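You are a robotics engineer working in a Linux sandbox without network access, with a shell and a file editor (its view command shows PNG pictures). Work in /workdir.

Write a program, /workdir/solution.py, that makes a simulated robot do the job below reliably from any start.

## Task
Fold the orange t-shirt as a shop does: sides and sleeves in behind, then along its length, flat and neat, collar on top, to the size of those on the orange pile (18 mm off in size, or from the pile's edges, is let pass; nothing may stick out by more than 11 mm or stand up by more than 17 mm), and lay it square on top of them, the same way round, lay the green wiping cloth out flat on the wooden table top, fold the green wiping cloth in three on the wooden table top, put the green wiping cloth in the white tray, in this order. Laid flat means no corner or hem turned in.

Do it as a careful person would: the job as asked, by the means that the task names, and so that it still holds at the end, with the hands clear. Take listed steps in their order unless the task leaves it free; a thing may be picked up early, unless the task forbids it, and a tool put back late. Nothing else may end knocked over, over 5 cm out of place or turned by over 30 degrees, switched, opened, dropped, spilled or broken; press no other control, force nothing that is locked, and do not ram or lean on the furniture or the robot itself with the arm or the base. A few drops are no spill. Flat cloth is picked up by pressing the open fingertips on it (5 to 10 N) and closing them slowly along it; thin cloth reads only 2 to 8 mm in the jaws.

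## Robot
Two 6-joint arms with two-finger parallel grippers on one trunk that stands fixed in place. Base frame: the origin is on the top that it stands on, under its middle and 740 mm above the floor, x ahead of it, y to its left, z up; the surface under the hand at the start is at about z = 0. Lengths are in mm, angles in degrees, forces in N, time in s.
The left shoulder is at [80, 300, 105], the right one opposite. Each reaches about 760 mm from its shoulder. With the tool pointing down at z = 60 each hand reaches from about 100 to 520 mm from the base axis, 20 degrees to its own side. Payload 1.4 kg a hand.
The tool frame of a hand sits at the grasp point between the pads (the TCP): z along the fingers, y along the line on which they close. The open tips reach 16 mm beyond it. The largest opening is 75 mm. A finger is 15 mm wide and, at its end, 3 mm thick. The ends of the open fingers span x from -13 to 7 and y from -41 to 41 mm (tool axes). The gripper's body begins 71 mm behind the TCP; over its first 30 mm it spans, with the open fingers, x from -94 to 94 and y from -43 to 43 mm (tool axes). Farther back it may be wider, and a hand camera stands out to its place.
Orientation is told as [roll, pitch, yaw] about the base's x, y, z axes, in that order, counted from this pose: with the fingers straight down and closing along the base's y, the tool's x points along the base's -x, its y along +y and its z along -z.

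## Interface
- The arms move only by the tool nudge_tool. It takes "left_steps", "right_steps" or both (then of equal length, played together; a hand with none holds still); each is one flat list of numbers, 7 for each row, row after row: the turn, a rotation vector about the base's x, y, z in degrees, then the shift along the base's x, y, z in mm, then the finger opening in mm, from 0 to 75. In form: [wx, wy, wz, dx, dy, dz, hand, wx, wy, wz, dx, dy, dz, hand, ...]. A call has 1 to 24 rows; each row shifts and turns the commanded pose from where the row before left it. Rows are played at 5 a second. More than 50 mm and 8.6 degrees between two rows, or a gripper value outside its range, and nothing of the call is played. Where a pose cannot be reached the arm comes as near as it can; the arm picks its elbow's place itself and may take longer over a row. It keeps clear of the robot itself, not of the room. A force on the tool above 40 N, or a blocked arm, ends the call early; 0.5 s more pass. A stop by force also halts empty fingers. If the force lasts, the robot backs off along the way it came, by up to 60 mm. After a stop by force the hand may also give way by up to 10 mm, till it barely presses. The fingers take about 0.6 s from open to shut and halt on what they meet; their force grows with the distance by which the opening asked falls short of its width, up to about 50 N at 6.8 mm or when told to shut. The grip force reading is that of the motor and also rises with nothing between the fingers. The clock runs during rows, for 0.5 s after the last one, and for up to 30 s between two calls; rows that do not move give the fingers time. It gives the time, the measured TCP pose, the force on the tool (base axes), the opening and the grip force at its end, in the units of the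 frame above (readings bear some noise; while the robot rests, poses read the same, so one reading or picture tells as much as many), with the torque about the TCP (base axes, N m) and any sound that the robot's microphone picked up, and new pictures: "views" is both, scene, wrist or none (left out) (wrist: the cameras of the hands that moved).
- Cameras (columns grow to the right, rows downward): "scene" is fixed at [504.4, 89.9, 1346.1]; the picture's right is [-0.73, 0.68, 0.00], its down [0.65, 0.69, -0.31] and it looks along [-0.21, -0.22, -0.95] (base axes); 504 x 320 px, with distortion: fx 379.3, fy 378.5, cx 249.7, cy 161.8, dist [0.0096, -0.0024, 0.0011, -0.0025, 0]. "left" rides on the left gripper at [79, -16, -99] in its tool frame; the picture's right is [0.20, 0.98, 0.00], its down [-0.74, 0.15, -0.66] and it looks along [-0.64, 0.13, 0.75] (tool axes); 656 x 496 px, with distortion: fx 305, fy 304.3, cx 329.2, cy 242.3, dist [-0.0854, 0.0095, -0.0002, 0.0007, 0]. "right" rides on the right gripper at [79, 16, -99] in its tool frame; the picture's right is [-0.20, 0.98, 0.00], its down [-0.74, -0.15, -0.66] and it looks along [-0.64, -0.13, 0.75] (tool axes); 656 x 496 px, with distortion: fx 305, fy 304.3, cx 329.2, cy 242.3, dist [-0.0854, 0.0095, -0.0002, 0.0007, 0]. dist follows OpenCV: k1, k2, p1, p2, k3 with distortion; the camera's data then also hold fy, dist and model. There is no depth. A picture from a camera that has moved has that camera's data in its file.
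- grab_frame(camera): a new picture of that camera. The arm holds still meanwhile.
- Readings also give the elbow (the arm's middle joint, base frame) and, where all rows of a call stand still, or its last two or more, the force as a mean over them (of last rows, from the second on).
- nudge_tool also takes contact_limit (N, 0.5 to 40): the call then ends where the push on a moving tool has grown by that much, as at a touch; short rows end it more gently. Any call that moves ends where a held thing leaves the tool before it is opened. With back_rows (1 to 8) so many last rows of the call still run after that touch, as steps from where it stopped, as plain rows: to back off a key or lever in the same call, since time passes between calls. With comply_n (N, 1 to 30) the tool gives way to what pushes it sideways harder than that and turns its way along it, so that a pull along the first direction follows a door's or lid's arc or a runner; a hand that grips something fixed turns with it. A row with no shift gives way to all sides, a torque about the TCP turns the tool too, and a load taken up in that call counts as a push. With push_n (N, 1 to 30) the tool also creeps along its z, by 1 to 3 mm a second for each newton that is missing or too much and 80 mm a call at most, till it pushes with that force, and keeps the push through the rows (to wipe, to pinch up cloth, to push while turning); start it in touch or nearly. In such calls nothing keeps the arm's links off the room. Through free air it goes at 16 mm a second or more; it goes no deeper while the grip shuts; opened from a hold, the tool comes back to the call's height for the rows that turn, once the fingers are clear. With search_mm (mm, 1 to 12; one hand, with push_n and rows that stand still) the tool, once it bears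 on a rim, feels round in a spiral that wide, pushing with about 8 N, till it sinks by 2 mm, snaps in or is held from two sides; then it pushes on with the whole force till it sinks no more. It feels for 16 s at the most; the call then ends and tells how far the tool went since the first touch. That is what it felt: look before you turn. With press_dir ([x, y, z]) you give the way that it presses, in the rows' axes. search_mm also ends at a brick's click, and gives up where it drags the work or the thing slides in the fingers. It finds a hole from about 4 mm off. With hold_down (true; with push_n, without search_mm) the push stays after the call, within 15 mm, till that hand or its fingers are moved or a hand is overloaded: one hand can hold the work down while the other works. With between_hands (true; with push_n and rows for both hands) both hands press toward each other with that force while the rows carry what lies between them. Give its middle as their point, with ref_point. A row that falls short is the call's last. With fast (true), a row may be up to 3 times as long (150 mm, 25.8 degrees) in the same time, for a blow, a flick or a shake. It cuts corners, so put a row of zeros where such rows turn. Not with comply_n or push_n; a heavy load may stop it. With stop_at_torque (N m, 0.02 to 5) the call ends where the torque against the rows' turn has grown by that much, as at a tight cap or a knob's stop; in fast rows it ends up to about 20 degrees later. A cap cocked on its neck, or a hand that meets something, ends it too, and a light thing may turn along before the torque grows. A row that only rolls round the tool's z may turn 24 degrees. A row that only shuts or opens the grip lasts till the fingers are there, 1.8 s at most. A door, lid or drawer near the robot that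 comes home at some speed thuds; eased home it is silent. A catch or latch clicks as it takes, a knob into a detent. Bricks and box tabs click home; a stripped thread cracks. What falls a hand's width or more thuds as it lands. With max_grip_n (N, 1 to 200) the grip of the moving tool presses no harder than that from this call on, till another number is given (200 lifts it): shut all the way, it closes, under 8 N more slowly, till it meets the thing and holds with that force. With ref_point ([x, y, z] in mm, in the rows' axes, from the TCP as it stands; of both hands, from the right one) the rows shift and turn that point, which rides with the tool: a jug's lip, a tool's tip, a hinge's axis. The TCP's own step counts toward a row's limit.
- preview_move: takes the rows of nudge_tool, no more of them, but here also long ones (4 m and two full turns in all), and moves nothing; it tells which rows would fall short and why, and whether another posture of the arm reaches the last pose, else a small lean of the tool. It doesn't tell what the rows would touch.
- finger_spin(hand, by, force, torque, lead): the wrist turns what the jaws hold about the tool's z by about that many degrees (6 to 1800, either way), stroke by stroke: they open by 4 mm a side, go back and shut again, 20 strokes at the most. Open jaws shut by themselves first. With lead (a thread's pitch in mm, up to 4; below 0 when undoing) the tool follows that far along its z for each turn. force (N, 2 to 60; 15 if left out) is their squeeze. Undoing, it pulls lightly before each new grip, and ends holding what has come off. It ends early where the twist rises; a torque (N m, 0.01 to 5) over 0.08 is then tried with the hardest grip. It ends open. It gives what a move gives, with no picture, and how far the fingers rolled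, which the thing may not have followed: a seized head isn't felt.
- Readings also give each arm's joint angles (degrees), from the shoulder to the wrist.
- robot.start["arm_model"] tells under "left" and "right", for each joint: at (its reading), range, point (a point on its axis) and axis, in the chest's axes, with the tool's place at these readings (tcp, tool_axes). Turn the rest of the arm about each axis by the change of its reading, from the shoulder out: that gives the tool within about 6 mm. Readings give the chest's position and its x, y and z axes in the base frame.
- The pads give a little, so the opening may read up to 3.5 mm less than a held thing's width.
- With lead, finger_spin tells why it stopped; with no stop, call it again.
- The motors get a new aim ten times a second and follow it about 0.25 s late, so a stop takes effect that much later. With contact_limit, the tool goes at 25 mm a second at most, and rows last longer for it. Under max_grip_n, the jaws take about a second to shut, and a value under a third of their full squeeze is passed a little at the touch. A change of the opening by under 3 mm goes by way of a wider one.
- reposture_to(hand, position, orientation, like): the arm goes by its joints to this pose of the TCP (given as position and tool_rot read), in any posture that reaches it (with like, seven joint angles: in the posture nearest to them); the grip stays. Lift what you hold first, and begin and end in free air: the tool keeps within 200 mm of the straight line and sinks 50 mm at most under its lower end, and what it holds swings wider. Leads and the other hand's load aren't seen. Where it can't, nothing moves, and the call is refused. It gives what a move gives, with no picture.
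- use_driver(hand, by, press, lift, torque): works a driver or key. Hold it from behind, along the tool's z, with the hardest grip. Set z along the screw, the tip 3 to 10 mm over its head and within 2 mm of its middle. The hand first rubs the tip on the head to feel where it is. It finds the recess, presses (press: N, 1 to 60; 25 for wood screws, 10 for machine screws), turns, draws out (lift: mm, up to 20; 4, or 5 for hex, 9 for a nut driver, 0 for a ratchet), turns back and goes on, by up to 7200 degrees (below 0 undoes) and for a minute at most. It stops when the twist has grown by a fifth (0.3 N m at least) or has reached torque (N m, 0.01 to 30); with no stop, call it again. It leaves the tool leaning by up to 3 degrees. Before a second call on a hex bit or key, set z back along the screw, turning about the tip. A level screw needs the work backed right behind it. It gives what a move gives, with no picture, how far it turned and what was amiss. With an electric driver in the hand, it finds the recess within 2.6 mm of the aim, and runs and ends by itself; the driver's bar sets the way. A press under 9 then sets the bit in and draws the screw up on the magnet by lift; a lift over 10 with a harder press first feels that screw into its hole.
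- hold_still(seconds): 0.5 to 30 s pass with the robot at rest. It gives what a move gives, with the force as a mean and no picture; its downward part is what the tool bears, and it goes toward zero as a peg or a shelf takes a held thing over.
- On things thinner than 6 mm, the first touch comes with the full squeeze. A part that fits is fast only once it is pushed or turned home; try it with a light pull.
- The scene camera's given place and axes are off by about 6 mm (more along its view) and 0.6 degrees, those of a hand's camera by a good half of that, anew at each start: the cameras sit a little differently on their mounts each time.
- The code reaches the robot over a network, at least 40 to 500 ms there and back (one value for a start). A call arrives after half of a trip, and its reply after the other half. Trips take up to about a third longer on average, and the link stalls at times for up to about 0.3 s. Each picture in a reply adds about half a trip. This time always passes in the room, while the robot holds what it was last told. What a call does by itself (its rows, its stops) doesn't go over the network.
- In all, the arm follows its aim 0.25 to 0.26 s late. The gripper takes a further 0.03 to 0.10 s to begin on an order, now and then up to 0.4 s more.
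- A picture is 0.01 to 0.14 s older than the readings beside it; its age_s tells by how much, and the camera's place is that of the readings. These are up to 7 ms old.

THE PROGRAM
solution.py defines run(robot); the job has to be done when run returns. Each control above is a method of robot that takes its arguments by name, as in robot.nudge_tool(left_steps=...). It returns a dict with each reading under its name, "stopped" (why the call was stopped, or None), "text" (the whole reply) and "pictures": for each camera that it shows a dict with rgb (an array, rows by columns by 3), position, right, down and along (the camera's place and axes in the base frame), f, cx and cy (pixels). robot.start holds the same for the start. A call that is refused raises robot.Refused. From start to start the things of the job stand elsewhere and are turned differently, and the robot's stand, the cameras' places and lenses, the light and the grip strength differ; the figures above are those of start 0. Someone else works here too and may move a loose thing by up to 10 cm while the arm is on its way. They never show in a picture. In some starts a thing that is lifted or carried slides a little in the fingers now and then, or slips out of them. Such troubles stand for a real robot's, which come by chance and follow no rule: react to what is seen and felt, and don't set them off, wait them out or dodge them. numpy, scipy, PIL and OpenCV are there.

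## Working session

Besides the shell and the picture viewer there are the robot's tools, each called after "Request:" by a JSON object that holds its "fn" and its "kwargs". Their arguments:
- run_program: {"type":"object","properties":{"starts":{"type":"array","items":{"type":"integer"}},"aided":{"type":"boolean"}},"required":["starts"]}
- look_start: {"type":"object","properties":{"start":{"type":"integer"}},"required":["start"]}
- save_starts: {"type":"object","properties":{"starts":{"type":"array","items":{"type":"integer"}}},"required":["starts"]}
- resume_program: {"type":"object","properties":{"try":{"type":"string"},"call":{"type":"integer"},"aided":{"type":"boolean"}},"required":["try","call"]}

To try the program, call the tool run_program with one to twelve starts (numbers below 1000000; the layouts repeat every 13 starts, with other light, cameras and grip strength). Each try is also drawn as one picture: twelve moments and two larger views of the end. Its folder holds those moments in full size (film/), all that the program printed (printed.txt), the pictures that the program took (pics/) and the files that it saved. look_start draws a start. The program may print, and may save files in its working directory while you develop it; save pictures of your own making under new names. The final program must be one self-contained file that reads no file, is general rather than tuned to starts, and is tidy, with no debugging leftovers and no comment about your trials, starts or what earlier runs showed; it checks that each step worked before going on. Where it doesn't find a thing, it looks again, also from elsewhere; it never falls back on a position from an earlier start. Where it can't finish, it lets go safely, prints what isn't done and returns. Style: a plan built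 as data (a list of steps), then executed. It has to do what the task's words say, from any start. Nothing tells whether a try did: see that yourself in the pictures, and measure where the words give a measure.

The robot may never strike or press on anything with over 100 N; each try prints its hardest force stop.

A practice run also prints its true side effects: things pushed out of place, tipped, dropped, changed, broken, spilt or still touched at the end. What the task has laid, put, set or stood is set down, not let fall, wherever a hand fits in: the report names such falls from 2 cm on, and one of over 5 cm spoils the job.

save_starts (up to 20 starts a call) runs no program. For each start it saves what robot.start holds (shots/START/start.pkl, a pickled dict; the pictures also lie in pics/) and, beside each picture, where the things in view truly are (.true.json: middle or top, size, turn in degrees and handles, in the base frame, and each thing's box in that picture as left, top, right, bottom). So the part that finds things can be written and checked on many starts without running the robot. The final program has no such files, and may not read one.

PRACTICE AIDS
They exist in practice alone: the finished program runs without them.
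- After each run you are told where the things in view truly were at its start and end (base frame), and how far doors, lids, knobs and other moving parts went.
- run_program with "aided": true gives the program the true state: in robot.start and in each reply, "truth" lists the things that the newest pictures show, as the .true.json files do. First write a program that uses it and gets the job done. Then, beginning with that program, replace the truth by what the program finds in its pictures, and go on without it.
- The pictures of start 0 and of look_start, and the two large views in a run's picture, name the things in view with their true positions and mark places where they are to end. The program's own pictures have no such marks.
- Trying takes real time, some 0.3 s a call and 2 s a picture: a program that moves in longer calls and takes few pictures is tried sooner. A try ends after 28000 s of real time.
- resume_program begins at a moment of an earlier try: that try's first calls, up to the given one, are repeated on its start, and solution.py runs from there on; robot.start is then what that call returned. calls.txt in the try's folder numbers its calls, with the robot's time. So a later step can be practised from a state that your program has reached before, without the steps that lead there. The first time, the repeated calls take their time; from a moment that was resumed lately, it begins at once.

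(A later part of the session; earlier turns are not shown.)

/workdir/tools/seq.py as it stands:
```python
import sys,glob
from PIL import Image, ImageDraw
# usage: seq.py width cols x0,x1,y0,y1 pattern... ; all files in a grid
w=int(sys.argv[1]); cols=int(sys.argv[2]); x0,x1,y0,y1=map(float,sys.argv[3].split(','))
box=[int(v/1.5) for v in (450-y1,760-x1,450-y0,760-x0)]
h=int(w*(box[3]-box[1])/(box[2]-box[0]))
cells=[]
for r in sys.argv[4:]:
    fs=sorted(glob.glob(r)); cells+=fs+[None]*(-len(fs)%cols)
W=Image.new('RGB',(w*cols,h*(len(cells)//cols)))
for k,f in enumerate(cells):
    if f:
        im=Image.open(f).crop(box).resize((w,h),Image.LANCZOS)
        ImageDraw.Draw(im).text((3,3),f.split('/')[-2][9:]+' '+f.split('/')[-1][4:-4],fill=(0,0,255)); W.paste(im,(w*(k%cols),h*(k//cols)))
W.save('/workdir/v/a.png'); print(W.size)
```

```bash
cd /workdir && cat src/e_hand.py src/h_plan.py; cat src/e17.py src/e20.py 2>/dev/null; ls src tools
```

```text
# ---------------------------------------------------------------- handling

HOVER = 42.0
HELD = 0.6
HANDED = {"left": 1, "right": -1}
FREE_TABLE = np.array([380.0, -230.0])


class Setback(Exception):
    """A step did not work out; it may be tried again."""


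def check(condition, otherwise):
    if not condition:
        raise Setback(otherwise)


def ease(t):
    return (1 - math.cos(math.pi * t)) / 2


def seek(rig, finder, what, parking=PARKED):
    """What `finder` makes of the first view in which it finds the thing."""
    for picture in rig.views(parking):
        found = finder(picture)
        if found is not None:
            return found
        log("not found", what)  #dev
    raise Setback(what + " is not in sight")


def edge_near(points, xy, normal):
    """The point next to xy on the edge that faces `normal`; None if the points show no edge there."""
    frame = Frame(xy, normal)
    local = frame.local(points)
    near = local[(np.abs(local[:, 1]) < 14) & (np.abs(local[:, 0]) < 30), 0]
    return frame.place(np.median(near), 0) if len(near) >= 5 else None


class Touch(NamedTuple):
    """How to pinch a kind of cloth.

    The outer finger starts `outside` the edge. The hand rolls, by up to `scoop` degrees, so that the inner finger is `thickness`
    above the outer one. It presses down with `force`, and inward with `lead` against the outer finger's friction. A good hold
    reads `least` or more; after a poor one, the hand bites `deeper`.
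    """

    outside: float
    thickness: float
    scoop: float
    force: float = 6.0
    lead: float = 0.0
    least: float = HELD
    deeper: float = 4.0


class Grip:
    """A pinch: the inner finger rests `bite` inside an edge point, and the outer one comes to it against `normal`."""

    def __init__(self, edge, normal, bite, heading, touch):
        self.edge, self.normal, self.bite, self.heading, self.touch = np.array(edge), normal, bite, heading, touch
        self.view, self.within, self.least_lean = np.zeros(2), 260.0, 0
        self.pose, self.shift, self.tilt = None, None, None

    @property
    def span(self):
        return min(self.bite + self.touch.outside, 74)

    @property
    def jaws(self):
        """Where the jaws meet, on the map."""
        return self.edge - self.bite * along(self.normal)

    def deepen(self):
        self.bite = min(self.bite + self.touch.deeper, 66)

    def axes(self, lean, roll):
        """The hand's axes, rolled so that the inner finger rises."""
        return tool_axes(self.heading, lean, -np.sign(along(self.heading + 90) @ along(self.normal)) * roll)

    def posed(self, rig, side, share=0.0, height=0.0):
        """The pose with the fingers shut by a share of their span, and the lower one at a height above the table."""
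        opening, (lean, least) = self.span * (1 - share), self.tilt
        roll = np.clip(math.degrees(math.asin(np.clip(self.touch.thickness / max(opening, 1), -1, 1))), -self.touch.scoop, self.touch.scoop)
        tool = self.axes(lean, max(roll, least) if least else roll)
        xy = self.jaws - self.shift + opening / 2 * np.linalg.norm(tool[:2, 1]) * along(self.normal)
        return Pose(at_height(xy, rig.contact(side, xy) + height + abs(tool[2, 1]) * opening / 2), tool, opening)

    def locate(self, sighting, patch):
        """The edge point as a close look shows it, if it does."""
        return edge_near(sighting.cast(patch.level)[0], self.edge, self.normal)


class SideGrip(Grip):
    """A grip on the edge of an oblong that lies on that hand's side; the hand is turned by `skew` from the oblong's heading."""

    def __init__(self, patch, frame, u, side, bite, touch, skew=0.0):
        sign = HANDED[side]
        self.outward = frame.heading + 90 * sign
        super().__init__(frame.place(u, sign * side_of(patch, frame, u, sign)), self.outward + skew, bite, frame.heading + skew, touch)

    def locate(self, sighting, patch):
        return edge_near(sighting.cast(patch.level)[0], self.edge, self.outward)


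class CornerGrip(SideGrip):
    """A side grip that lies `back` from the oblong's near end, which is at u; the hand looks at it from nearer that end."""

    def __init__(self, patch, frame, u, side, back, bite, touch, skew=0.0):
        super().__init__(patch, frame, u + max(back, 45), side, bite, touch, skew)
        self.ahead, self.back = frame.axes[0], back
        self.edge = self.edge - max(45 - back, 0) * self.ahead
        self.view, self.within = -max(back - 25, 0) * self.ahead, 160.0

    def locate(self, sighting, patch):
        points = sighting.cast(patch.level)[0]
        edge = edge_near(points, self.edge + 12 * self.ahead, self.outward)
        if edge is None:
            return None
        end = edge_near(points, edge - 24 * along(self.outward) - (self.back + 12) * self.ahead, heading_of(-self.ahead))
        return edge + (-3 if end is None else (end - edge) @ self.ahead + self.back) * self.ahead


class MiddleGrip(Grip):
    """A grip with both fingers on the cloth."""

    def locate(self, sighting, patch):
        return self.edge


class TipGrip(Grip):
    """A grip on a tip that points toward `pointing`: the inner finger rests as near it as leaves `margin` of cloth all round."""

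    def __init__(self, patch, xy, pointing, normal, heading, touch, margin):
        super().__init__(xy, normal, 0.0, heading, touch)
        self.tip, self.pointing, self.margin = xy, pointing, margin
        self.edge = self.place_on(patch)

    def deepen(self):
        self.tip, self.margin = self.tip - 7 * along(self.pointing), max(self.margin + 5, 26)

    def place_on(self, patch):
        near = patch.points[np.linalg.norm(patch.points - self.tip + 20 * along(self.pointing), axis=1) < 26]
        if len(near) < 30:
            return None
        depth = np.minimum(8 - patch.distance(near), self.margin - patch.distance(near + self.margin * along(self.normal)))
        near = near[depth >= min(self.margin, depth.max() - 1)]
        reach = near @ along(self.pointing) - 0.3 * np.abs((near - self.tip) @ along(self.pointing + 90))
        spot, steps = near[reach > reach.max() - 1.5].mean(axis=0), np.arange(12.0, 61)
        self.bite = steps[np.argmax((patch.distance(spot + np.outer(steps, along(self.normal))) > 0) | (steps == 60))]
        return spot + self.bite * along(self.normal)

    def locate(self, sighting, patch):
        seen = sighting.close_up(patch, self.tip)
        return seen and self.place_on(seen)


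def sight(rig, side, colour):
    hand = rig.read(side)
    return Sighting(rig.look(side), colour, hand, *rig.offsets.at(side, hand.tip), 0.6 * rig.contact(side, hand.tip), rig.droop(hand))


def learn(rig, side, sighting):
    """Keeps what a sighting tells of the map, unless it fits badly or is so far off that the thing must have moved."""
    expected, doubt = rig.offsets.at(side, sighting.pivot)
    log("reg", side, sighting.pivot, "pred", expected, round(doubt), sighting.error, round(sighting.fit, 2))  #dev
    if sighting.fit > 0.6 and np.linalg.norm(sighting.shift - expected) < 3 * doubt:
        rig.offsets.add(side, sighting.pivot[:2] + sighting.shift, sighting.shift)


def carry(rig, paths, **options):
    """Moves hands that hold cloth, and makes sure that they still do."""
    stop = rig.move(paths, **options)
    show(rig, "carry", paths)  #dev
    there = all(np.linalg.norm(rig.read(side).tip - path[-1].tip) < 60 for side, path in paths.items())
    check(stop is None or there and "blocked" in stop, stop)
    check(all(rig.read(side).opening > HELD for side in paths), "the cloth slipped from the fingers")


def settle(rig, goals, ahead, level=False):
    """Corrects the hands for what their readings lag behind the goals, along the direction `ahead` and, with `level`, in height."""
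    ways = np.array([at_height(along(ahead), 0), UP * level])
    for _ in range(2):
        lag = {side: np.clip(ways @ (rig.read(side).tip - goal.tip), -15, 15) for side, goal in goals.items()}
        if np.abs(list(lag.values())).max() > 2.5:
            rig.move({side: [rig.aim[side].shifted(-lag[side] @ ways)] for side in goals}, speed=80)
            show(rig, "settled", goals)  #dev


def pinching_tilt(rig, side, grip):
    """The least lean and roll with which a hand reaches a grip, and their margin. For thin cloth it does not roll."""
    arm, xy = rig.arms[side], rig.offsets.to_arm(side, grip.jaws)
    rolls = range(0, 46, 5) if grip.touch.scoop >= 10 else [0]
    best, most = None, -math.inf
    for lean, roll in sorted(((lean, roll) for lean in range(grip.least_lean, 52, 3) for roll in rolls), key=lambda tilt: math.hypot(*tilt)):
        tool, shut = (grip.axes(lean, angle) for angle in (roll, max(roll, grip.touch.scoop)))
        room = min(min(margin, 119 - abs(q[5])) for q, margin in (arm.solve(at_height(xy, HOVER + 8), tool), arm.solve(at_height(xy, 5), shut)))
        if room > most:
            room = min(room, rig.headroom(side, Pose(at_height(xy, 0), shut)) - 3)
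        if room > most:
            best, most = (lean, roll), room
        if most > 5:
            break
    return best, most


def pinch(rig, patch, grips, sure=True):
    """Takes hold of a cloth with one hand or both; a hand that catches too little tries again: deeper, harder and rolled otherwise."""
    for thicker in (-1.5, 3, -1.5, None):
        close_on(rig, patch, grips, sure)
        grips = {side: grip for side, grip in grips.items() if rig.read(side).opening < (grip.touch.least if thicker else HELD)}
        if not grips:
            return
        log("MISS", list(grips))  #dev
        let_go(rig, {side: grip.normal for side, grip in grips.items()}, 22, 8)
        for grip in grips.values():
            grip.deepen()
            grip.touch = grip.touch._replace(thickness=grip.touch.thickness + (thicker or 0), force=grip.touch.force + 1)
    raise Setback("the fingers shut on nothing")


def home_in(rig, patch, grips, sure):
    """Brings each hand over its grip's place, and corrects that by a look from close by."""
    for side, grip in grips.items():
        grip.shift, grip.tilt = rig.offsets.at(side, grip.jaws)[0], pinching_tilt(rig, side, grip)[0]
    stop = rig.travel({side: grip.posed(rig, side, 0, HOVER).shifted(at_height(grip.view, 0)) for side, grip in grips.items()}, 36)
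    show(rig, "above", grips)  #dev
    check(stop is None, stop)
    for side, grip in grips.items():
        sighting = sight(rig, side, patch.colour)
        align(patch, [sighting], grip.within)
        if sure:
            learn(rig, side, sighting)
        edge = grip.locate(sighting, patch)
        log("edge", side, type(grip).__name__, grip.edge, edge, "bite", grip.bite, "head", round(grip.heading), "tilt", grip.tilt, "normal", round(grip.normal), "fit", round(sighting.fit, 2), sighting.error)  #dev
        expected, doubt = rig.offsets.at(side, sighting.pivot)
        near = np.linalg.norm(sighting.shift - expected) < 25 + 3 * doubt
        check(near and (edge is not None or sighting.fit > 0.6), "the cloth is not where it was seen")
        grip.edge, grip.shift = grip.edge if edge is None else edge, sighting.shift


def come_down(rig, grips, share):
    """Lowers the hands till they nearly touch. Gives how far each one's reading lags sideways behind its aim."""
    rig.move({side: [grip.posed(rig, side, share, 28), grip.posed(rig, side, share, 14)] for side, grip in grips.items()})
    return {side: np.clip(rig.read(side).tip - rig.aim[side].tip, -12, 12) * [1, 1, 0] for side in grips}


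def close_on(rig, patch, grips, sure):
    """Presses and shuts the fingers at each grip's place, and leaves that pose in the grip. After a stop it goes on more gently."""
    def pressed(side, share, effort):
        grip = grips[side]
        lead = -grip.touch.lead * min(4 * share, 1) * along(grip.normal)
        return rig.pressing(side, grip.posed(rig, side, share).shifted(-lag[side]), effort * grip.touch.force, lead)

    def shutting(side, effort):
        done = np.clip(1 - rig.read(side).opening / grips[side].span, 0, 1)
        return [pressed(side, share, effort) for share in np.linspace(done, 1, math.ceil(grips[side].span * (1 - done) / 5 + 1e-6) + 1)[1:]]

    home_in(rig, patch, grips, sure)
    lag = come_down(rig, grips, 0)
    rig.move({side: [pressed(side, 0, effort) for effort in (0, 0.15, 0.45, 0.8)] for side in grips})
    show(rig, "press", grips)  #dev
    for effort in (1.0, 0.8, 0.6, 0.4, 0.2):
        stop = rig.move({side: shutting(side, effort) for side in grips}, speed=400)
        show(rig, "shut", grips)  #dev
        if stop is None:
            break
    for side, grip in grips.items():
        if stop is None:
            rig.touched(side)
        grip.pose = grip.posed(rig, side, 1)
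    rig.move({side: [grip.pose.shifted(8 * UP)] for side, grip in grips.items()})
    show(rig, "held", grips)  #dev


def brush_out(rig, side, patch, grip):
    """A pinch in reverse: the inner finger holds the cloth down while the outer one, opening, pushes over what is turned in."""
    def pressed(share, effort=1.0):
        return rig.pressing(side, grip.posed(rig, side, share).shifted(-lag), effort * grip.touch.force)

    home_in(rig, patch, {side: grip}, False)
    lag = come_down(rig, {side: grip}, 1)[side]
    away = grip.posed(rig, side, 0, 8).shifted(at_height(12 * along(grip.normal), 0))
    stop = rig.move({side: [pressed(1, effort) for effort in (0, 0.15, 0.45, 0.8)]})
    show(rig, "press", [side])  #dev
    stop = stop or rig.move({side: [pressed(share) for share in np.linspace(1, 0, 11)]})
    show(rig, "spread", [side])  #dev
    stop = stop or rig.move({side: [pressed(0, 0), away, away.shifted(55 * UP)]})
    show(rig, "brushed", [side])  #dev
    check(stop is None, stop)


def let_go(rig, ways, opening=22.0, slide=30.0):
    """Opens each hand, its lower finger staying put, and draws it away: first level toward the heading given, then up."""
    def path(side):
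        start, way = rig.aim[side], at_height(along(ways[side]), 0)
        rise = abs(start.tool[2, 1]) * opening / 2
        return [start.shifted(way + rise * UP, opening), start.shifted(slide * way + (rise + 2) * UP, opening),
                start.shifted((slide + 6) * way + 55 * UP, opening)]

    if rig.move({side: path(side) for side in ways}, grip_speed=60, speed=120):
        rig.move({side: path(side) for side in ways}, grip_speed=60, speed=120)
    show(rig, "free", ways)  #dev


def put_down(rig):
    """Lowers whatever the hands hold to the free part of the table, lets go, and raises the hands."""
    def bring(sides, shift, z):
        return rig.move({side: [rig.tilted(side, rig.aim[side].tip[:2] + shift, z, rig.aim[side].tool)] for side in sides})

    shut = [side for side in SIDES if rig.aim[side].opening < 5]
    holding = [side for side in shut if rig.read(side).opening > HELD]
    if holding:
        middle = np.mean([rig.aim[side].tip for side in shut], axis=0)
        if middle[1] > -60 or middle[2] > 150:
            bring(shut, 0, 340)
            bring(shut, FREE_TABLE - middle[:2], 340)
        for _ in range(3):
            if bring(shut, 0, 20) is None:
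                break
            bring(shut, FREE_TABLE - np.mean([rig.aim[side].tip[:2] for side in shut], axis=0), 120)
        let_go(rig, {side: 90 * HANDED[side] for side in holding})
    low = [side for side in SIDES if rig.aim[side].tip[2] < 120]
    if low:
        rig.move({side: [rig.tilted(side, rig.aim[side].tip[:2], 125, rig.aim[side].tool, 22)] for side in low})


def slide(rig, side, stations, speed):
    """Presses shut fingertips on a cloth and draws it over the table, through stations of a map point and a heading."""
    spots = [(rig.offsets.to_arm(side, xy), heading) for xy, heading in stations]
    poses = [rig.tilted(side, xy, rig.contact(side, xy), tool_axes(heading), 0) for xy, heading in spots]
    stop = rig.travel({side: poses[0].shifted(55 * UP)})
    stop = stop or rig.move({side: [poses[0]] + [rig.pressing(side, pose, 5.0) for pose in poses] + [poses[-1].shifted(55 * UP)]}, speed=speed)
    show(rig, "slid", [side])  #dev
    check(stop is None, stop)


def held_tool(side, heading, spin=0.0, tilt=0.0):
    """A hand on a side edge, turned about the upright by `spin` and leaning outward by `tilt`."""
    return turn(at_height(along(heading), 0), -HANDED[side] * tilt) @ tool_axes(heading + spin)


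def pitched(tool, heading, degrees):
    """The axes with the fingertips swung toward a heading."""
    return turn(at_height(along(heading + 90), 0), -degrees) @ tool


class Berth:
    """Where a folded cloth is to lie: on a block at the height `top`, `aside` from its middle. The grippers keep above `rim`."""

    def __init__(self, block, top, rim, aside):
        self.block, self.top, self.rim, self.aside, self.shifts = block, top, rim, aside, {}

    def pose(self, rig, side, u, v, z, tool):
        """A pose whose place and axes are given in the block's frame."""
        xy, tool = self.block.frame.place(u + self.aside[0], v + self.aside[1]), turn(UP, self.block.frame.heading) @ tool
        shift = rig.offsets.at(side, xy)[0] + self.shifts.get(side, 0)
        return rig.tilted(side, xy - shift, self.top + z + rig.contact(side, xy), tool, 0)

    def survey(self, rig, u, vs):
        """Each of the hands in `vs` looks at a corner of the block from just above it."""
        high, low = ({side: self.pose(rig, side, u, v, z, tool_axes(0)).shifted(0, 60) for side, v in vs.items()}
                     for z in (90, self.rim - self.top + 18))
        stop = rig.travel(high) or rig.move({side: [pose] for side, pose in low.items()})
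        show(rig, "survey")  #dev
        check(stop is None, stop)
        sightings = {side: sight(rig, side, self.block.colour) for side in vs}
        rig.move({side: [pose] for side, pose in high.items()}, speed=400)
        shifts = {}
        for side, sighting in sightings.items():
            align(self.block, [sighting], 160, np.full(3, 1e-3))
            if sighting.fit > 0.5:
                shifts[side] = sighting.shift - rig.offsets.at(side, sighting.pivot)[0]
            log("block", side, self.block.pose, "gp", rig.offsets.at(side, sighting.pivot)[0], sighting.error, round(sighting.fit, 2), [(t["centre"], t["yaw"]) for t in rig.reply.get("truth", []) if t["name"].startswith(("folded", "white"))])  #dev
        check(shifts, "the place for the cloth is not where it was seen")
        mean = np.mean(list(shifts.values()), axis=0)
        self.shifts = {side: (shifts.get(side, mean) + mean) / 2 for side in SIDES}


def hand_over(rig, grips, frame, length, berth, drag, tools):
    """Lifts a folded cloth by its near end till it hangs, sets its far end on the berth and draws it out from there.

    The far end is set down `drag` beyond its place. `tools` are the axes that the hands take on the way, in the cloth's frame.
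    """
    tension, drop = 6.0, 14.0
    local = {side: frame.local(grip.jaws) + [0, tension * HANDED[side]] for side, grip in grips.items()}
    hang = length / 2 - np.mean([at[0] for at in local.values()])
    log("jaws", local, "hang", round(hang))  #dev

    def lifted(side, share, z):
        start = grips[side].pose
        xy = start.tip[:2] + [0.6 * hang * share ** 2, tension * HANDED[side]] @ frame.axes
        return rig.tilted(side, xy, z, start.toward(Pose(start.tip, turn(UP, frame.heading) @ tools[side], 0), share).tool, 0)

    def laid(side, ahead, z):
        return berth.pose(rig, side, local[side][0] + ahead, local[side][1], z, tools[side])

    def reached(pose):
        return rig.arms["right"].solve(pose.tip, pose.tool)[1] > 4

    carry(rig, {side: [lifted(side, share, 15 + share * hang) for share in (0.12, 0.3, 0.5, 0.75, 1)]
                + [lifted(side, 1, berth.rim + hang + 25)] for side in grips}, speed=170)
    rig.obstacles[berth.block] = berth.rim
    while drag > -20 and not reached(laid("right", hang + drag, hang + 10)):
        drag -= 4
    log("drag", drag)  #dev
    carry(rig, {side: [laid(side, hang + drag - 8, hang + berth.rim - berth.top + 20), laid(side, hang + drag, hang + 10)]
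                for side in grips}, speed=170)
    path = [*np.linspace((hang + min(drag - 18, -4), hang - 14), (40, drop + 20), 7), (14, drop + 5), (0, drop)]
    carry(rig, {side: [laid(side, ahead, z) for ahead, z in path] for side in grips}, speed=130)
    settle(rig, {side: laid(side, 0, drop) for side in grips}, berth.block.frame.heading)


def pat(rig, side, poses, force):
    """Presses the fingertips straight down at each of the poses in turn. Tells why it stopped early, else None."""
    path = []
    for pose in poses:
        above = pose.shifted(75 * UP)
        path += [above, above, pose.shifted(22 * UP)] + [rig.pressing(side, pose, force * share) for share in (0, 0.4, 1, 1, 0.3)]
        path += [pose.shifted(12 * UP), above, above]
    stop = rig.travel({side: path[0]}) or rig.move({side: path[1:]}, speed=350)
    show(rig, "patted", [side])  #dev
    return stop


# ---------------------------------------------------------------- the plan

class Step(NamedTuple):
    """What is to be reached, how, how to see that it is, and, if the next step can undo it, how to see that it still is."""

    aim: str
    act: Callable
    done: Callable
    tries: int = 3
    kept: Callable = None


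PLAN = [
    Step("fold the shirt's left side in", partial(fold_side, sign=1, drop=15), partial(side_is_in, sign=1)),
    Step("fold the shirt's right side in", partial(fold_side, sign=-1, drop=22), partial(side_is_in, sign=-1)),
    Step("bring the shirt within reach of both hands", swing_strip, strip_in_reach, 4, strip_in_reach),
    Step("fold the shirt along its length", fold_length, is_halved),
    Step("turn the shirt the same way round as the pile", turn_round, is_turned),
    Step("lay the shirt on the pile", stack, is_stacked),
    Step("lay the green cloth out", lay_flat, partial(lies_flat, corner_slack=18), 28, partial(lies_spread, corner_slack=18)),
    Step("smooth the green cloth's corners out flat", smooth_corner, lies_flat, 1, lies_spread),
    Step("fold the green cloth's near third in", partial(fold_over, way=1, share=1 / 3), partial(lies_folded, share=2 / 3), 5, partial(lies_folded, share=2 / 3)),
    Step("bring the green cloth's far end within reach", draw_near, partial(folded_in_reach, share=2 / 3), 6, partial(folded_in_reach, share=2 / 3)),
    Step("fold the green cloth's far third in", partial(fold_over, way=-1, share=1 / 2), partial(lies_folded, share=1 / 3), 5, partial(lies_folded, share=1 / 3)),
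    Step("bring the green cloth within reach of both hands", draw_near, partial(folded_in_reach, share=1 / 3), 6, partial(folded_in_reach, share=1 / 3)),
    Step("put the green cloth in the tray", into_tray, is_in_tray, 5),
]

# An outline of an unexpected shape can leave a measurement with no points; that counts as a setback too.
TROUBLES = (Setback, ValueError, IndexError)
TROUBLES = (Setback,)  #dev


def holds(test, rig, job):
    try:
        return test(rig, job)
    except (*TROUBLES, rig.robot.Refused):
        return False


def attempt(step, rig, job):
    log("STEP", step.aim, "call", rig.robot.n, "t", rig.reply["clock"])  #dev
    print(f"At {rig.reply['clock']:.0f} s: {step.aim}")
    try:
        step.act(rig, job)
    except (*TROUBLES, rig.robot.Refused) as trouble:
        print(f"  setback: {trouble}")
        log("SETBACK", trouble)  #dev
        put_down(rig)


def execute(plan, rig, job):
    """Works through the steps and gives those that are not done.

    It goes back to a step that has come undone, and to the first one that can be done anew when a later one has used up its tries.
    """
    index, tries = 0, [0] * len(plan)
    while index < len(plan):
        if holds(plan[index].done, rig, job):
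            index += 1
        elif index and plan[index - 1].kept and not holds(plan[index - 1].kept, rig, job):
            index -= 1
        else:
            if tries[index] == plan[index].tries:
                while index and plan[index - 1].kept:
                    tries[index], index = 0, index - 1
            if tries[index] == plan[index].tries:
                break
            tries[index] += 1
            attempt(plan[index], rig, job)
    return plan[index:]


def run(robot):
    rig = Rig(robot)
    left_over = execute(PLAN, rig, Job())
    put_down(rig)
    rig.park()
    print("Not done: " + "; ".join(step.aim for step in left_over) if left_over else "All steps are done.")


def run(robot):
    global SEE
    if robot.start['clock']>0:
        robot.start['pictures']={c:robot.grab_frame(camera=c)['pictures'][c] for c in ('scene','left','right')}
    rig=begin(robot); n=which(robot); job=Job(); BUDGET[0]=1150
    plan=PLAN[6:]
    if robot.start['clock']>0:
        job.pile.pose=np.array({7:(574,187,4),9:(502,145,9),1:(523,164,10)}[n],float); rig.obstacles[job.pile]=PILE_TOP+40; job.green_at=job.mat.origin; PHASE[0]='green'
        #RESUME
        log('ROUND',0,G); log('LEFT',[s.aim for s in execute(plan[1:5],rig,job)]); rig.park(); rig.look('scene')
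        rig.travel({'right':rig.pose('right',(300,-230),130,10,75,lean=20)}); wrist(rig,'right','fend')
        return
    W=[{}]
    find_shirt(rig,job,3); dump(rig); rig.obstacles[job.pile]=PILE_TOP+40
    greens(rig,job,plan,[W[n%len(W)]])


def unfold(rig,job):
    cloth=find_green(rig,job); frame=box_frame(cloth,job.mat.heading)[0]
    grips=edge_grips(rig,cloth,end_corners(cloth,frame.heading,-1),FINE_BITE); check(grips,'no grips')
    pinch(rig,cloth,grips,False); job.lays=[-1]; lay_out(rig,job.mat,grips,-1,SIDES)
def run(robot):
    global FINE_BITE
    rig=begin(robot); job=Job(); BUDGET[0]=1230
    find_shirt(rig,job,3); dump(rig); rig.obstacles[job.pile]=PILE_TOP+40
    PHASE[0]='green'; log('ROUND',0); k=int(robot.start['pictures']['scene']['position'][0])%2
    loose=[PLAN[6]._replace(done=lambda r,j: j.lays[-1:]==[-1] and lies_spread(r,j,30,18),kept=None)]
    try:
        for n in range(20):
            FINE_BITE=(21.,16.)[k%2]; k+=1; log('VAR',FINE_BITE)
            left=execute(loose,rig,job) or execute([s._replace(tries=2) for s in PLAN[8:10]],rig,job); log('LEFT',[s.aim for s in left])
            if left: continue
            if time.time()-rig.robot.t0>1010 or os.getcwd()=='/tmp/mock':
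                attempt(PLAN[10],rig,job); holds(PLAN[10].done,rig,job)
                if os.getcwd()=='/tmp/mock': attempt(Step('lay unfold',unfold,None),rig,job)
                return
            FINE_BITE=(21.,16.)[k%2]; log('VAR',FINE_BITE)
            attempt(Step('lay unfold',unfold,None),rig,job)
    except TimeUp: log('TIMEUP')
src:
a_kin.py
b_cam.py
c_rig.py
d_see.py
dev.py
e10.py
e11.py
e12.py
e13.py
e14.py
e15.py
e16.py
e17.py
e18.py
e19.py
e2.py
e20.py
e3.py
e4.py
e5.py
e6.py
e7.py
e8.py
e9.py
e_hand.py
f_shirt.py
g_green.py
h_plan.py
var.py
x1.py
x2.py

tools:
build.sh
col.py
crops.py
final.sh
flex.py
fv.py
grips.py
keep.py
lays.py
lib.py
miss.py
mk.sh
mock.py
mont.py
phase.py
pick.py
pinches.py
reach.py
seq.py
sum.sh
t1.py
t2.py
t3.py
t4.py
t5.py
t6.py
t7.py
t8.py
t9.py
timing.py
tops.py
txt.py
var.sh
wr.py
```

```bash
cd /workdir && cat /tmp/an/ears.py /tmp/an/seq.py; python3 /tmp/an/seq.py 039 100 101 102 103 104 105 106 107 108 109 110 111; ls /tmp/an; cat src/dev.py
```

```text
exec(open('/tmp/an/clean.py').read())
import ast
rows=[]
for d in sorted(glob.glob('/workdir/runs/03[5678]_start*')):
    if not os.path.exists(d+'/log.txt'): continue
    T=open(d+'/log.txt').read().split('ROUND',1)
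    if len(T)<2: continue
    last=None; var='30'; miss=''; seq=[]
    for l in T[1].splitlines():
        if l.startswith('VAR'): var=l.split()[1]
        elif l.startswith('STEP'): last='sm' if 'smooth' in l else None; miss=''; v=var
        elif l.startswith('MISS'): miss+=''.join(x[0] for x in re.findall('left|right',l))
        elif l.startswith('way'): last=('+' if l.split()[1]=='1' else '-')+('k' if not l.endswith("['left', 'right']") else '')
        elif l.startswith('TRUTH') and last and 'own_corners' in l:
            t=ast.literal_eval(l[l.index('{'):]); C=np.array(t['own_corners']); c=np.array(t['centre'])
            if t['lies_open']>0.93 and C[:,2].max()<40 and np.linalg.norm(C[:,:2]-c[:2],axis=1).min()>120:
                a=np.degrees(np.arctan2(*(C[:,:2]-c[:2]).T[::-1]))-8
                o=[np.argmin(np.abs(wrap(a-k))) for k in (33,-33,147,-147)]
                short=225.8-np.linalg.norm(C[o,:2]-c[:2],axis=1)
                rows.append((d[-12:],last,v,miss,short,C[o,2])); 
                seq.append(f"{last}{v[:2]}{miss}:"+','.join(f"{s:.0f}/{z:.0f}" for s,z in zip(short,C[o,2])))
                last=None
    if seq and d[-12:].lstrip('/')[:3] in('037','038'): print(d.split('/')[-1].replace('_start',' '),'  '.join(seq))
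for way in ('+','-','+k','sm'):
  for v in ('30','21','16'):
    R=[r for r in rows if r[1]==way and r[2][:2]==v]
    if R: print(way,v,len(R),'clean share FL FR NL NR',np.mean([r[4]<6 for r in R],axis=0)*100,'<13',np.mean([r[4]<13 for r in R],axis=0)*100,'all',np.mean([(r[4]<6).all() for r in R]).round(2),np.mean([(r[4]<13).all() for r in R]).round(2))
exec(open('/tmp/an/clean.py').read())
run=sys.argv[1]
for s in map(int,sys.argv[2:]):
    d=folder(run,s); out=[]
    for n,a in steps(d):
        if 'green' not in a or a.startswith(('put','bring')) or 'far' in a: continue
        g=green_in(pic(d,n))
        if g is None: continue
        sp=g.area/CLOTH_AREA; F,L,W=box_frame(g,8)
        gaps=g.distance([F.place(u*L/2,v*W/2) for u in(1,-1) for v in(1,-1)])
        out.append((f'({sp:.2f})' if sp<.88 else f"[{L:.0f} "+','.join(f'{x:.0f}' for x in gaps)+']')+a[0])
    print(s,' '.join(out))
100 (0.24)l (0.77)l [382 6,10,14,7]f (0.28)l (0.73)l (0.60)l (0.70)l (0.78)l (0.78)l [347 7,4,14,27]l [377 13,5,8,24]s [377 13,4,9,27]l [383 7,64,20,5]l [347 7,4,8,12]l [379 14,5,5,7]f
101 (0.26)l (0.18)l (0.53)l [347 18,6,10,4]l [350 10,12,23,2]l [358 15,4,9,14]l [381 15,4,6,17]f
102 (0.29)l (0.61)l (0.71)l [386 17,10,7,10]l [385 15,16,11,6]s [385 15,19,11,6]l [383 13,13,9,19]l [383 5,9,12,6]l [386 6,8,11,5]f
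103 (0.22)l (0.80)l [350 2,41,6,6]l [365 5,20,8,5]l [382 4,5,5,19]l [380 8,17,6,5]l (0.27)l (0.79)l [383 9,5,5,15]l (0.29)l [262 8,20,30,3]l (0.80)l [377 21,7,13,6]s [377 29,8,11,5]l [379 7,7,23,6]l [380 18,3,5,9]l [379 13,5,17,7]f
104 (0.24)l (0.85)l [379 7,13,13,6]f
105 (0.26)l (0.82)l [377 30,13,7,4]s [375 28,13,7,4]l [380 30,7,6,13]l [382 20,5,5,11]f
106 (0.25)l (0.75)l (0.20)l [351 6,8,10,13]l [348 5,9,17,12]l [345 5,7,16,13]l [346 19,1,21,7]l [349 6,5,11,12]l [344 7,5,10,15]l [349 7,4,22,6]l [348 8,6,8,14]l [342 7,7,10,15]l [348 8,8,24,3]l (0.60)l (0.81)l [383 22,6,7,16]l [375 22,3,28,9]s [376 23,4,27,8]l (0.87)l (0.86)l [383 5,7,23,8]f
107 (0.20)l (0.80)l [375 3,15,6,15]l [377 37,9,6,6]l (0.87)l [379 6,6,6,8]f (0.25)l (0.82)l [380 22,5,4,6]s [380 19,5,4,5]f
108 (0.26)l (0.76)l (0.86)l [347 8,3,4,6]l [348 8,5,10,10]l [379 8,7,13,8]f
109 (0.25)l [385 9,9,4,7]l [385 6,7,5,9]f
110 (0.28)l [350 15,4,12,6]l [381 6,12,17,7]f
111 (0.26)l (0.67)l (0.38)l (0.86)l [354 14,10,9,5]l [386 7,14,14,8]f
blk.py
cal.pkl
cal.py
cgreen.py
clean.py
cpile.py
crown.py
crown2.py
crown3.py
crown4.py
cseq.py
cw.py
cz.py
ears.py
edges.pkl
end039.json
ep.py
fit2.py
fitedge.py
fl.py
flat.pkl
flat.py
flat2.py
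fold3.py
fold4.py
gap2.py
grp.py
gtray.py
held.py
hem.py
hem.txt
hem2.py
hem3.py
j.py
landing.py
lint.py
meet.py
miss.py
moved.py
oh.py
pavg.py
pile.py
pk.py
pk2.py
ps2.py
pw.py
reach.py
reach2.py
s2.py
seq.py
stk.py
stk2.py
sv.py
tb.py
tray.py
tray7.py
tv.py
tv2.py
tv3.py
wall.py


# ---- development helpers
import pickle, time, os
from PIL import Image
class Spy:
    def __init__(self, robot):
        self._r=robot; self.start=robot.start; self.Refused=robot.Refused; self.log=[]; self.rig=None; self.t0=time.time(); self.n=0
    def __getattr__(self,name):
        f=getattr(self._r,name)
        def g(**kw):
            if PHASE[0]=='green' and time.time()-self.t0>BUDGET[0]: raise TimeUp()
            t=time.time(); r=f(**kw); self.n+=1
            e={k:v for k,v in r.items() if k not in ('pictures',)}
            e['name']=name; e['kw']=kw; e['wall']=time.time()-t; e['n']=self.n
            e['pictures']={c:{k:v for k,v in p.items() if k!='rgb'} for c,p in r.get('pictures',{}).items()}
            if self.rig: e['aim']={s:(p.tip.copy(),p.tool.copy(),p.opening) for s,p in self.rig.aim.items()}
            self.log.append(e); pickle.dump(self.log,open('log.pkl','wb'))
            return r
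        return g
LOG=open('log.txt','a')
def log(*a): print(*a,file=LOG,flush=True)
def begin(robot):
    np.set_printoptions(precision=1,suppress=True,linewidth=200)
    spy=Spy(robot); rig=Rig(spy); spy.rig=rig
    if robot.start['clock']>0:
        for s in SIDES:
            if robot.start[s+'_gripper_force']>10: rig.aim[s].opening=0.0
    return rig
def show(rig,tag,sides=SIDES):
    out=f"{rig.robot.n:3d} {tag:8s} t={rig.reply['clock']:.1f}"
    for s in sides:
        m=rig.read(s); a=rig.aim[s]
        out+=f" |{s[0]} {m.tip} err{m.tip-a.tip} rot{turn_between(a.tool,m.tool)} F{np.array(rig.reply[s+'_force'])} w{rig.reply[s+'_grip_width']}"
    log(out,rig.reply['stopped'] or '',*[l for l in rig.reply['text'].splitlines() if 'out of reach' in l])
def truth(rig,name='orange t-shirt'):
    for t in rig.reply.get('truth',[]):
        if t['name']==name: return t
TOP=Grid((-50,760),(450,-760)[::-1],1.5)
def snap(rig,tag,cam='scene',z=2):
    return rig.look(cam)
def save_top(rig,c,tag,z=2):
    Image.fromarray(TOP.draw(c,c.rgb,z,cv2.INTER_CUBIC)).save(f'top_{rig.robot.n:03d}_{tag}.png')

def which(robot):
    import glob
    p=robot.start['pictures']['scene']['position']
    return int(min(CAMS,key=lambda k:np.linalg.norm(np.array(CAMS[k])-p)))
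CAMS={0: [504.4, 89.9, 1346.1], 1: [657.8, 113.0, 1298.2], 2: [538.9, 39.7, 1346.7], 3: [221.1, 33.4, 1367.3], 4: [371.0, 203.2, 1333.9], 5: [231.8, 300.6, 1301.3], 6: [-83.5, 68.6, 1317.0], 7: [182.2, 162.7, 1345.7], 8: [295.8, 113.9, 1351.2], 9: [238.7, -38.4, 1376.9], 10: [242.8, -23.6, 1384.8], 11: [586.4, 89.8, 1326.5], 12: [473.3, -31.8, 1370.1], 13: [461.3, 89.8, 1353.7], 14: [414.0, 115.2, 1352.2], 15: [185.5, 184.8, 1338.6], 16: [258.2, -22.1, 1375.0], 17: [376.7, 205.4, 1329.9], 18: [323.6, 127.8, 1357.2], 19: [261.7, 149.4, 1353.6], 20: [201.1, 102.3, 1362.0], 21: [164.5, 70.5, 1359.2], 22: [216.5, 106.3, 1353.1], 23: [347.6, 185.0, 1341.0], 24: [416.5, 158.6, 1342.9], 25: [482.9, 178.9, 1326.6], 26: [125.7, 239.5, 1317.8], 27: [359.0, 260.8, 1313.8], 28: [257.8, 142.1, 1353.8], 29: [18.8, 227.9, 1297.1], 30: [507.2, 139.2, 1332.9], 31: [293.5, 139.6, 1355.1], 32: [393.2, 206.7, 1331.2], 33: [217.7, 83.1, 1367.0], 34: [246.1, 135.0, 1347.4], 35: [255.8, 132.2, 1347.1], 36: [252.5, 170.5, 1347.2], 37: [257.2, -9.7, 1384.2], 38: [331.2, 185.3, 1342.0], 39: [373.1, 159.1, 1347.9]}

def wrist(rig,side,tag):
    c=rig.look(side); Image.fromarray(c.rgb).save(f'w_{rig.robot.n:03d}_{tag}.png'); return c
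def report(rig,c):
    save_top(rig,c,'s',3)
    for name in (['orange t-shirt'] if PHASE[0]=='shirt' else ['green wiping cloth']):
        T=truth(rig,name)
        if T: log('TRUTH',rig.robot.n,rig.reply['clock'],{k:v for k,v in T.items() if k in('centre','top_z','own_corners','neck','lies_open')})
PHASE=['shirt']; SEE=False; BUDGET=[1e9]
class TimeUp(Exception): pass
def inspect_pile(rig,job):
    F=job.pile.frame
    rig.park({'right':-40})
    rig.travel({'left':rig.pose('left',F.place(-60,0),230,None,75,lean=30)}); c=wrist(rig,'left','piletop')
    rig.travel({'left':rig.pose('left',F.place(-170,60),100,None,75,lean=30)})
    rig.travel({'left':Pose(at_height(F.place(-130,30),120),tool_axes(-10,55),75)}); wrist(rig,'left','pilenear')
    rig.travel({'right':rig.pose('right',F.place(-40,-200),120,60,75)})
    rig.travel({'right':rig.tilted('right',F.place(-20,-170),30,tool_axes(70,30),75)}); wrist(rig,'right','pileside')
    rig.travel({'right':rig.pose('right',F.place(-60,-250),120,40,75)})
def inspect_tray(rig,job):
    rig.park({'right':-40}); rig.travel({'left':rig.pose('left',job.tray.frame.place(30,0),170,-10,75,lean=20)}); wrist(rig,'left','tray')
def profile(P,F,us=(40,100,170,250,330,410,465)):
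    return [[int(round(side_of(P,F,u,sg))) for u in us] for sg in (1,-1)]
def clearance(p): return (p.tcp+HULL@p.tool.T)[:,2].min()
def dump(rig):
    s='right'; A=rig.pose(s,(420,-250),3,0,60)
    rig.travel({s:A.shifted(30*UP)}); rig.move({s:[rig.pressing(s,A,6),rig.pressing(s,A.shifted(.1*UP,0),6)]},grip_speed=80)
    rig.travel({s:rig.pose(s,(560,-250),380,None,0)}); rig.travel({s:rig.pose(s,(800,-290),230,None,0)}); rig.move({s:[rig.aim[s].shifted(UP,60)]},grip_speed=200)
    rig.travel({s:rig.pose(s,(500,-300),200,None,60)})
def untray(rig,job):
    s='left'; A=rig.pose(s,rig.offsets.to_arm(s,job.tray.frame.place(20,-40)),8,0,60)
    rig.travel({s:A.shifted(60*UP)}); rig.move({s:[rig.pressing(s,A,6),rig.pressing(s,A.shifted(.1*UP,0),6)]},grip_speed=80)
    rig.travel({s:rig.pose(s,A.tip[:2]+[40,0],330,None,0)}); rig.travel({s:rig.pose(s,(330,-200),300,None,0)}); rig.move({s:[rig.pose(s,(330,-200),40,None,0)]})
    let_go(rig,{s:90}); job.tray=None; job.green_at=job.mat.origin
def vary(plan,name,**kw):
    return [s._replace(act=partial(s.act,**kw)) if getattr(s.act,'func',s.act).__name__==name else s for s in plan]
def seeing(act):
    def f(*a,**k):
        global SEE
        SEE=True
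        try: return act(*a,**k)
        finally: SEE=False
    f.__name__=getattr(act,'func',act).__name__; return f
def greens(rig,job,plan,variants=({},)):
    PHASE[0]='green'; base=dict(G)
    try:
        for k in range(20):
            G.update(base); G.update(variants[k%len(variants)]); log('ROUND',k,variants[k%len(variants)])
            left=execute(plan,rig,job); log('LEFT',[s.aim for s in left],'wall',round(time.time()-rig.robot.t0)); put_down(rig)
            if os.path.exists('/tmp/mock/log.txt') and os.getcwd()=='/tmp/mock': break
            job.lays=[]; job.smoothings=0
    except TimeUp: log('TIMEUP')
```

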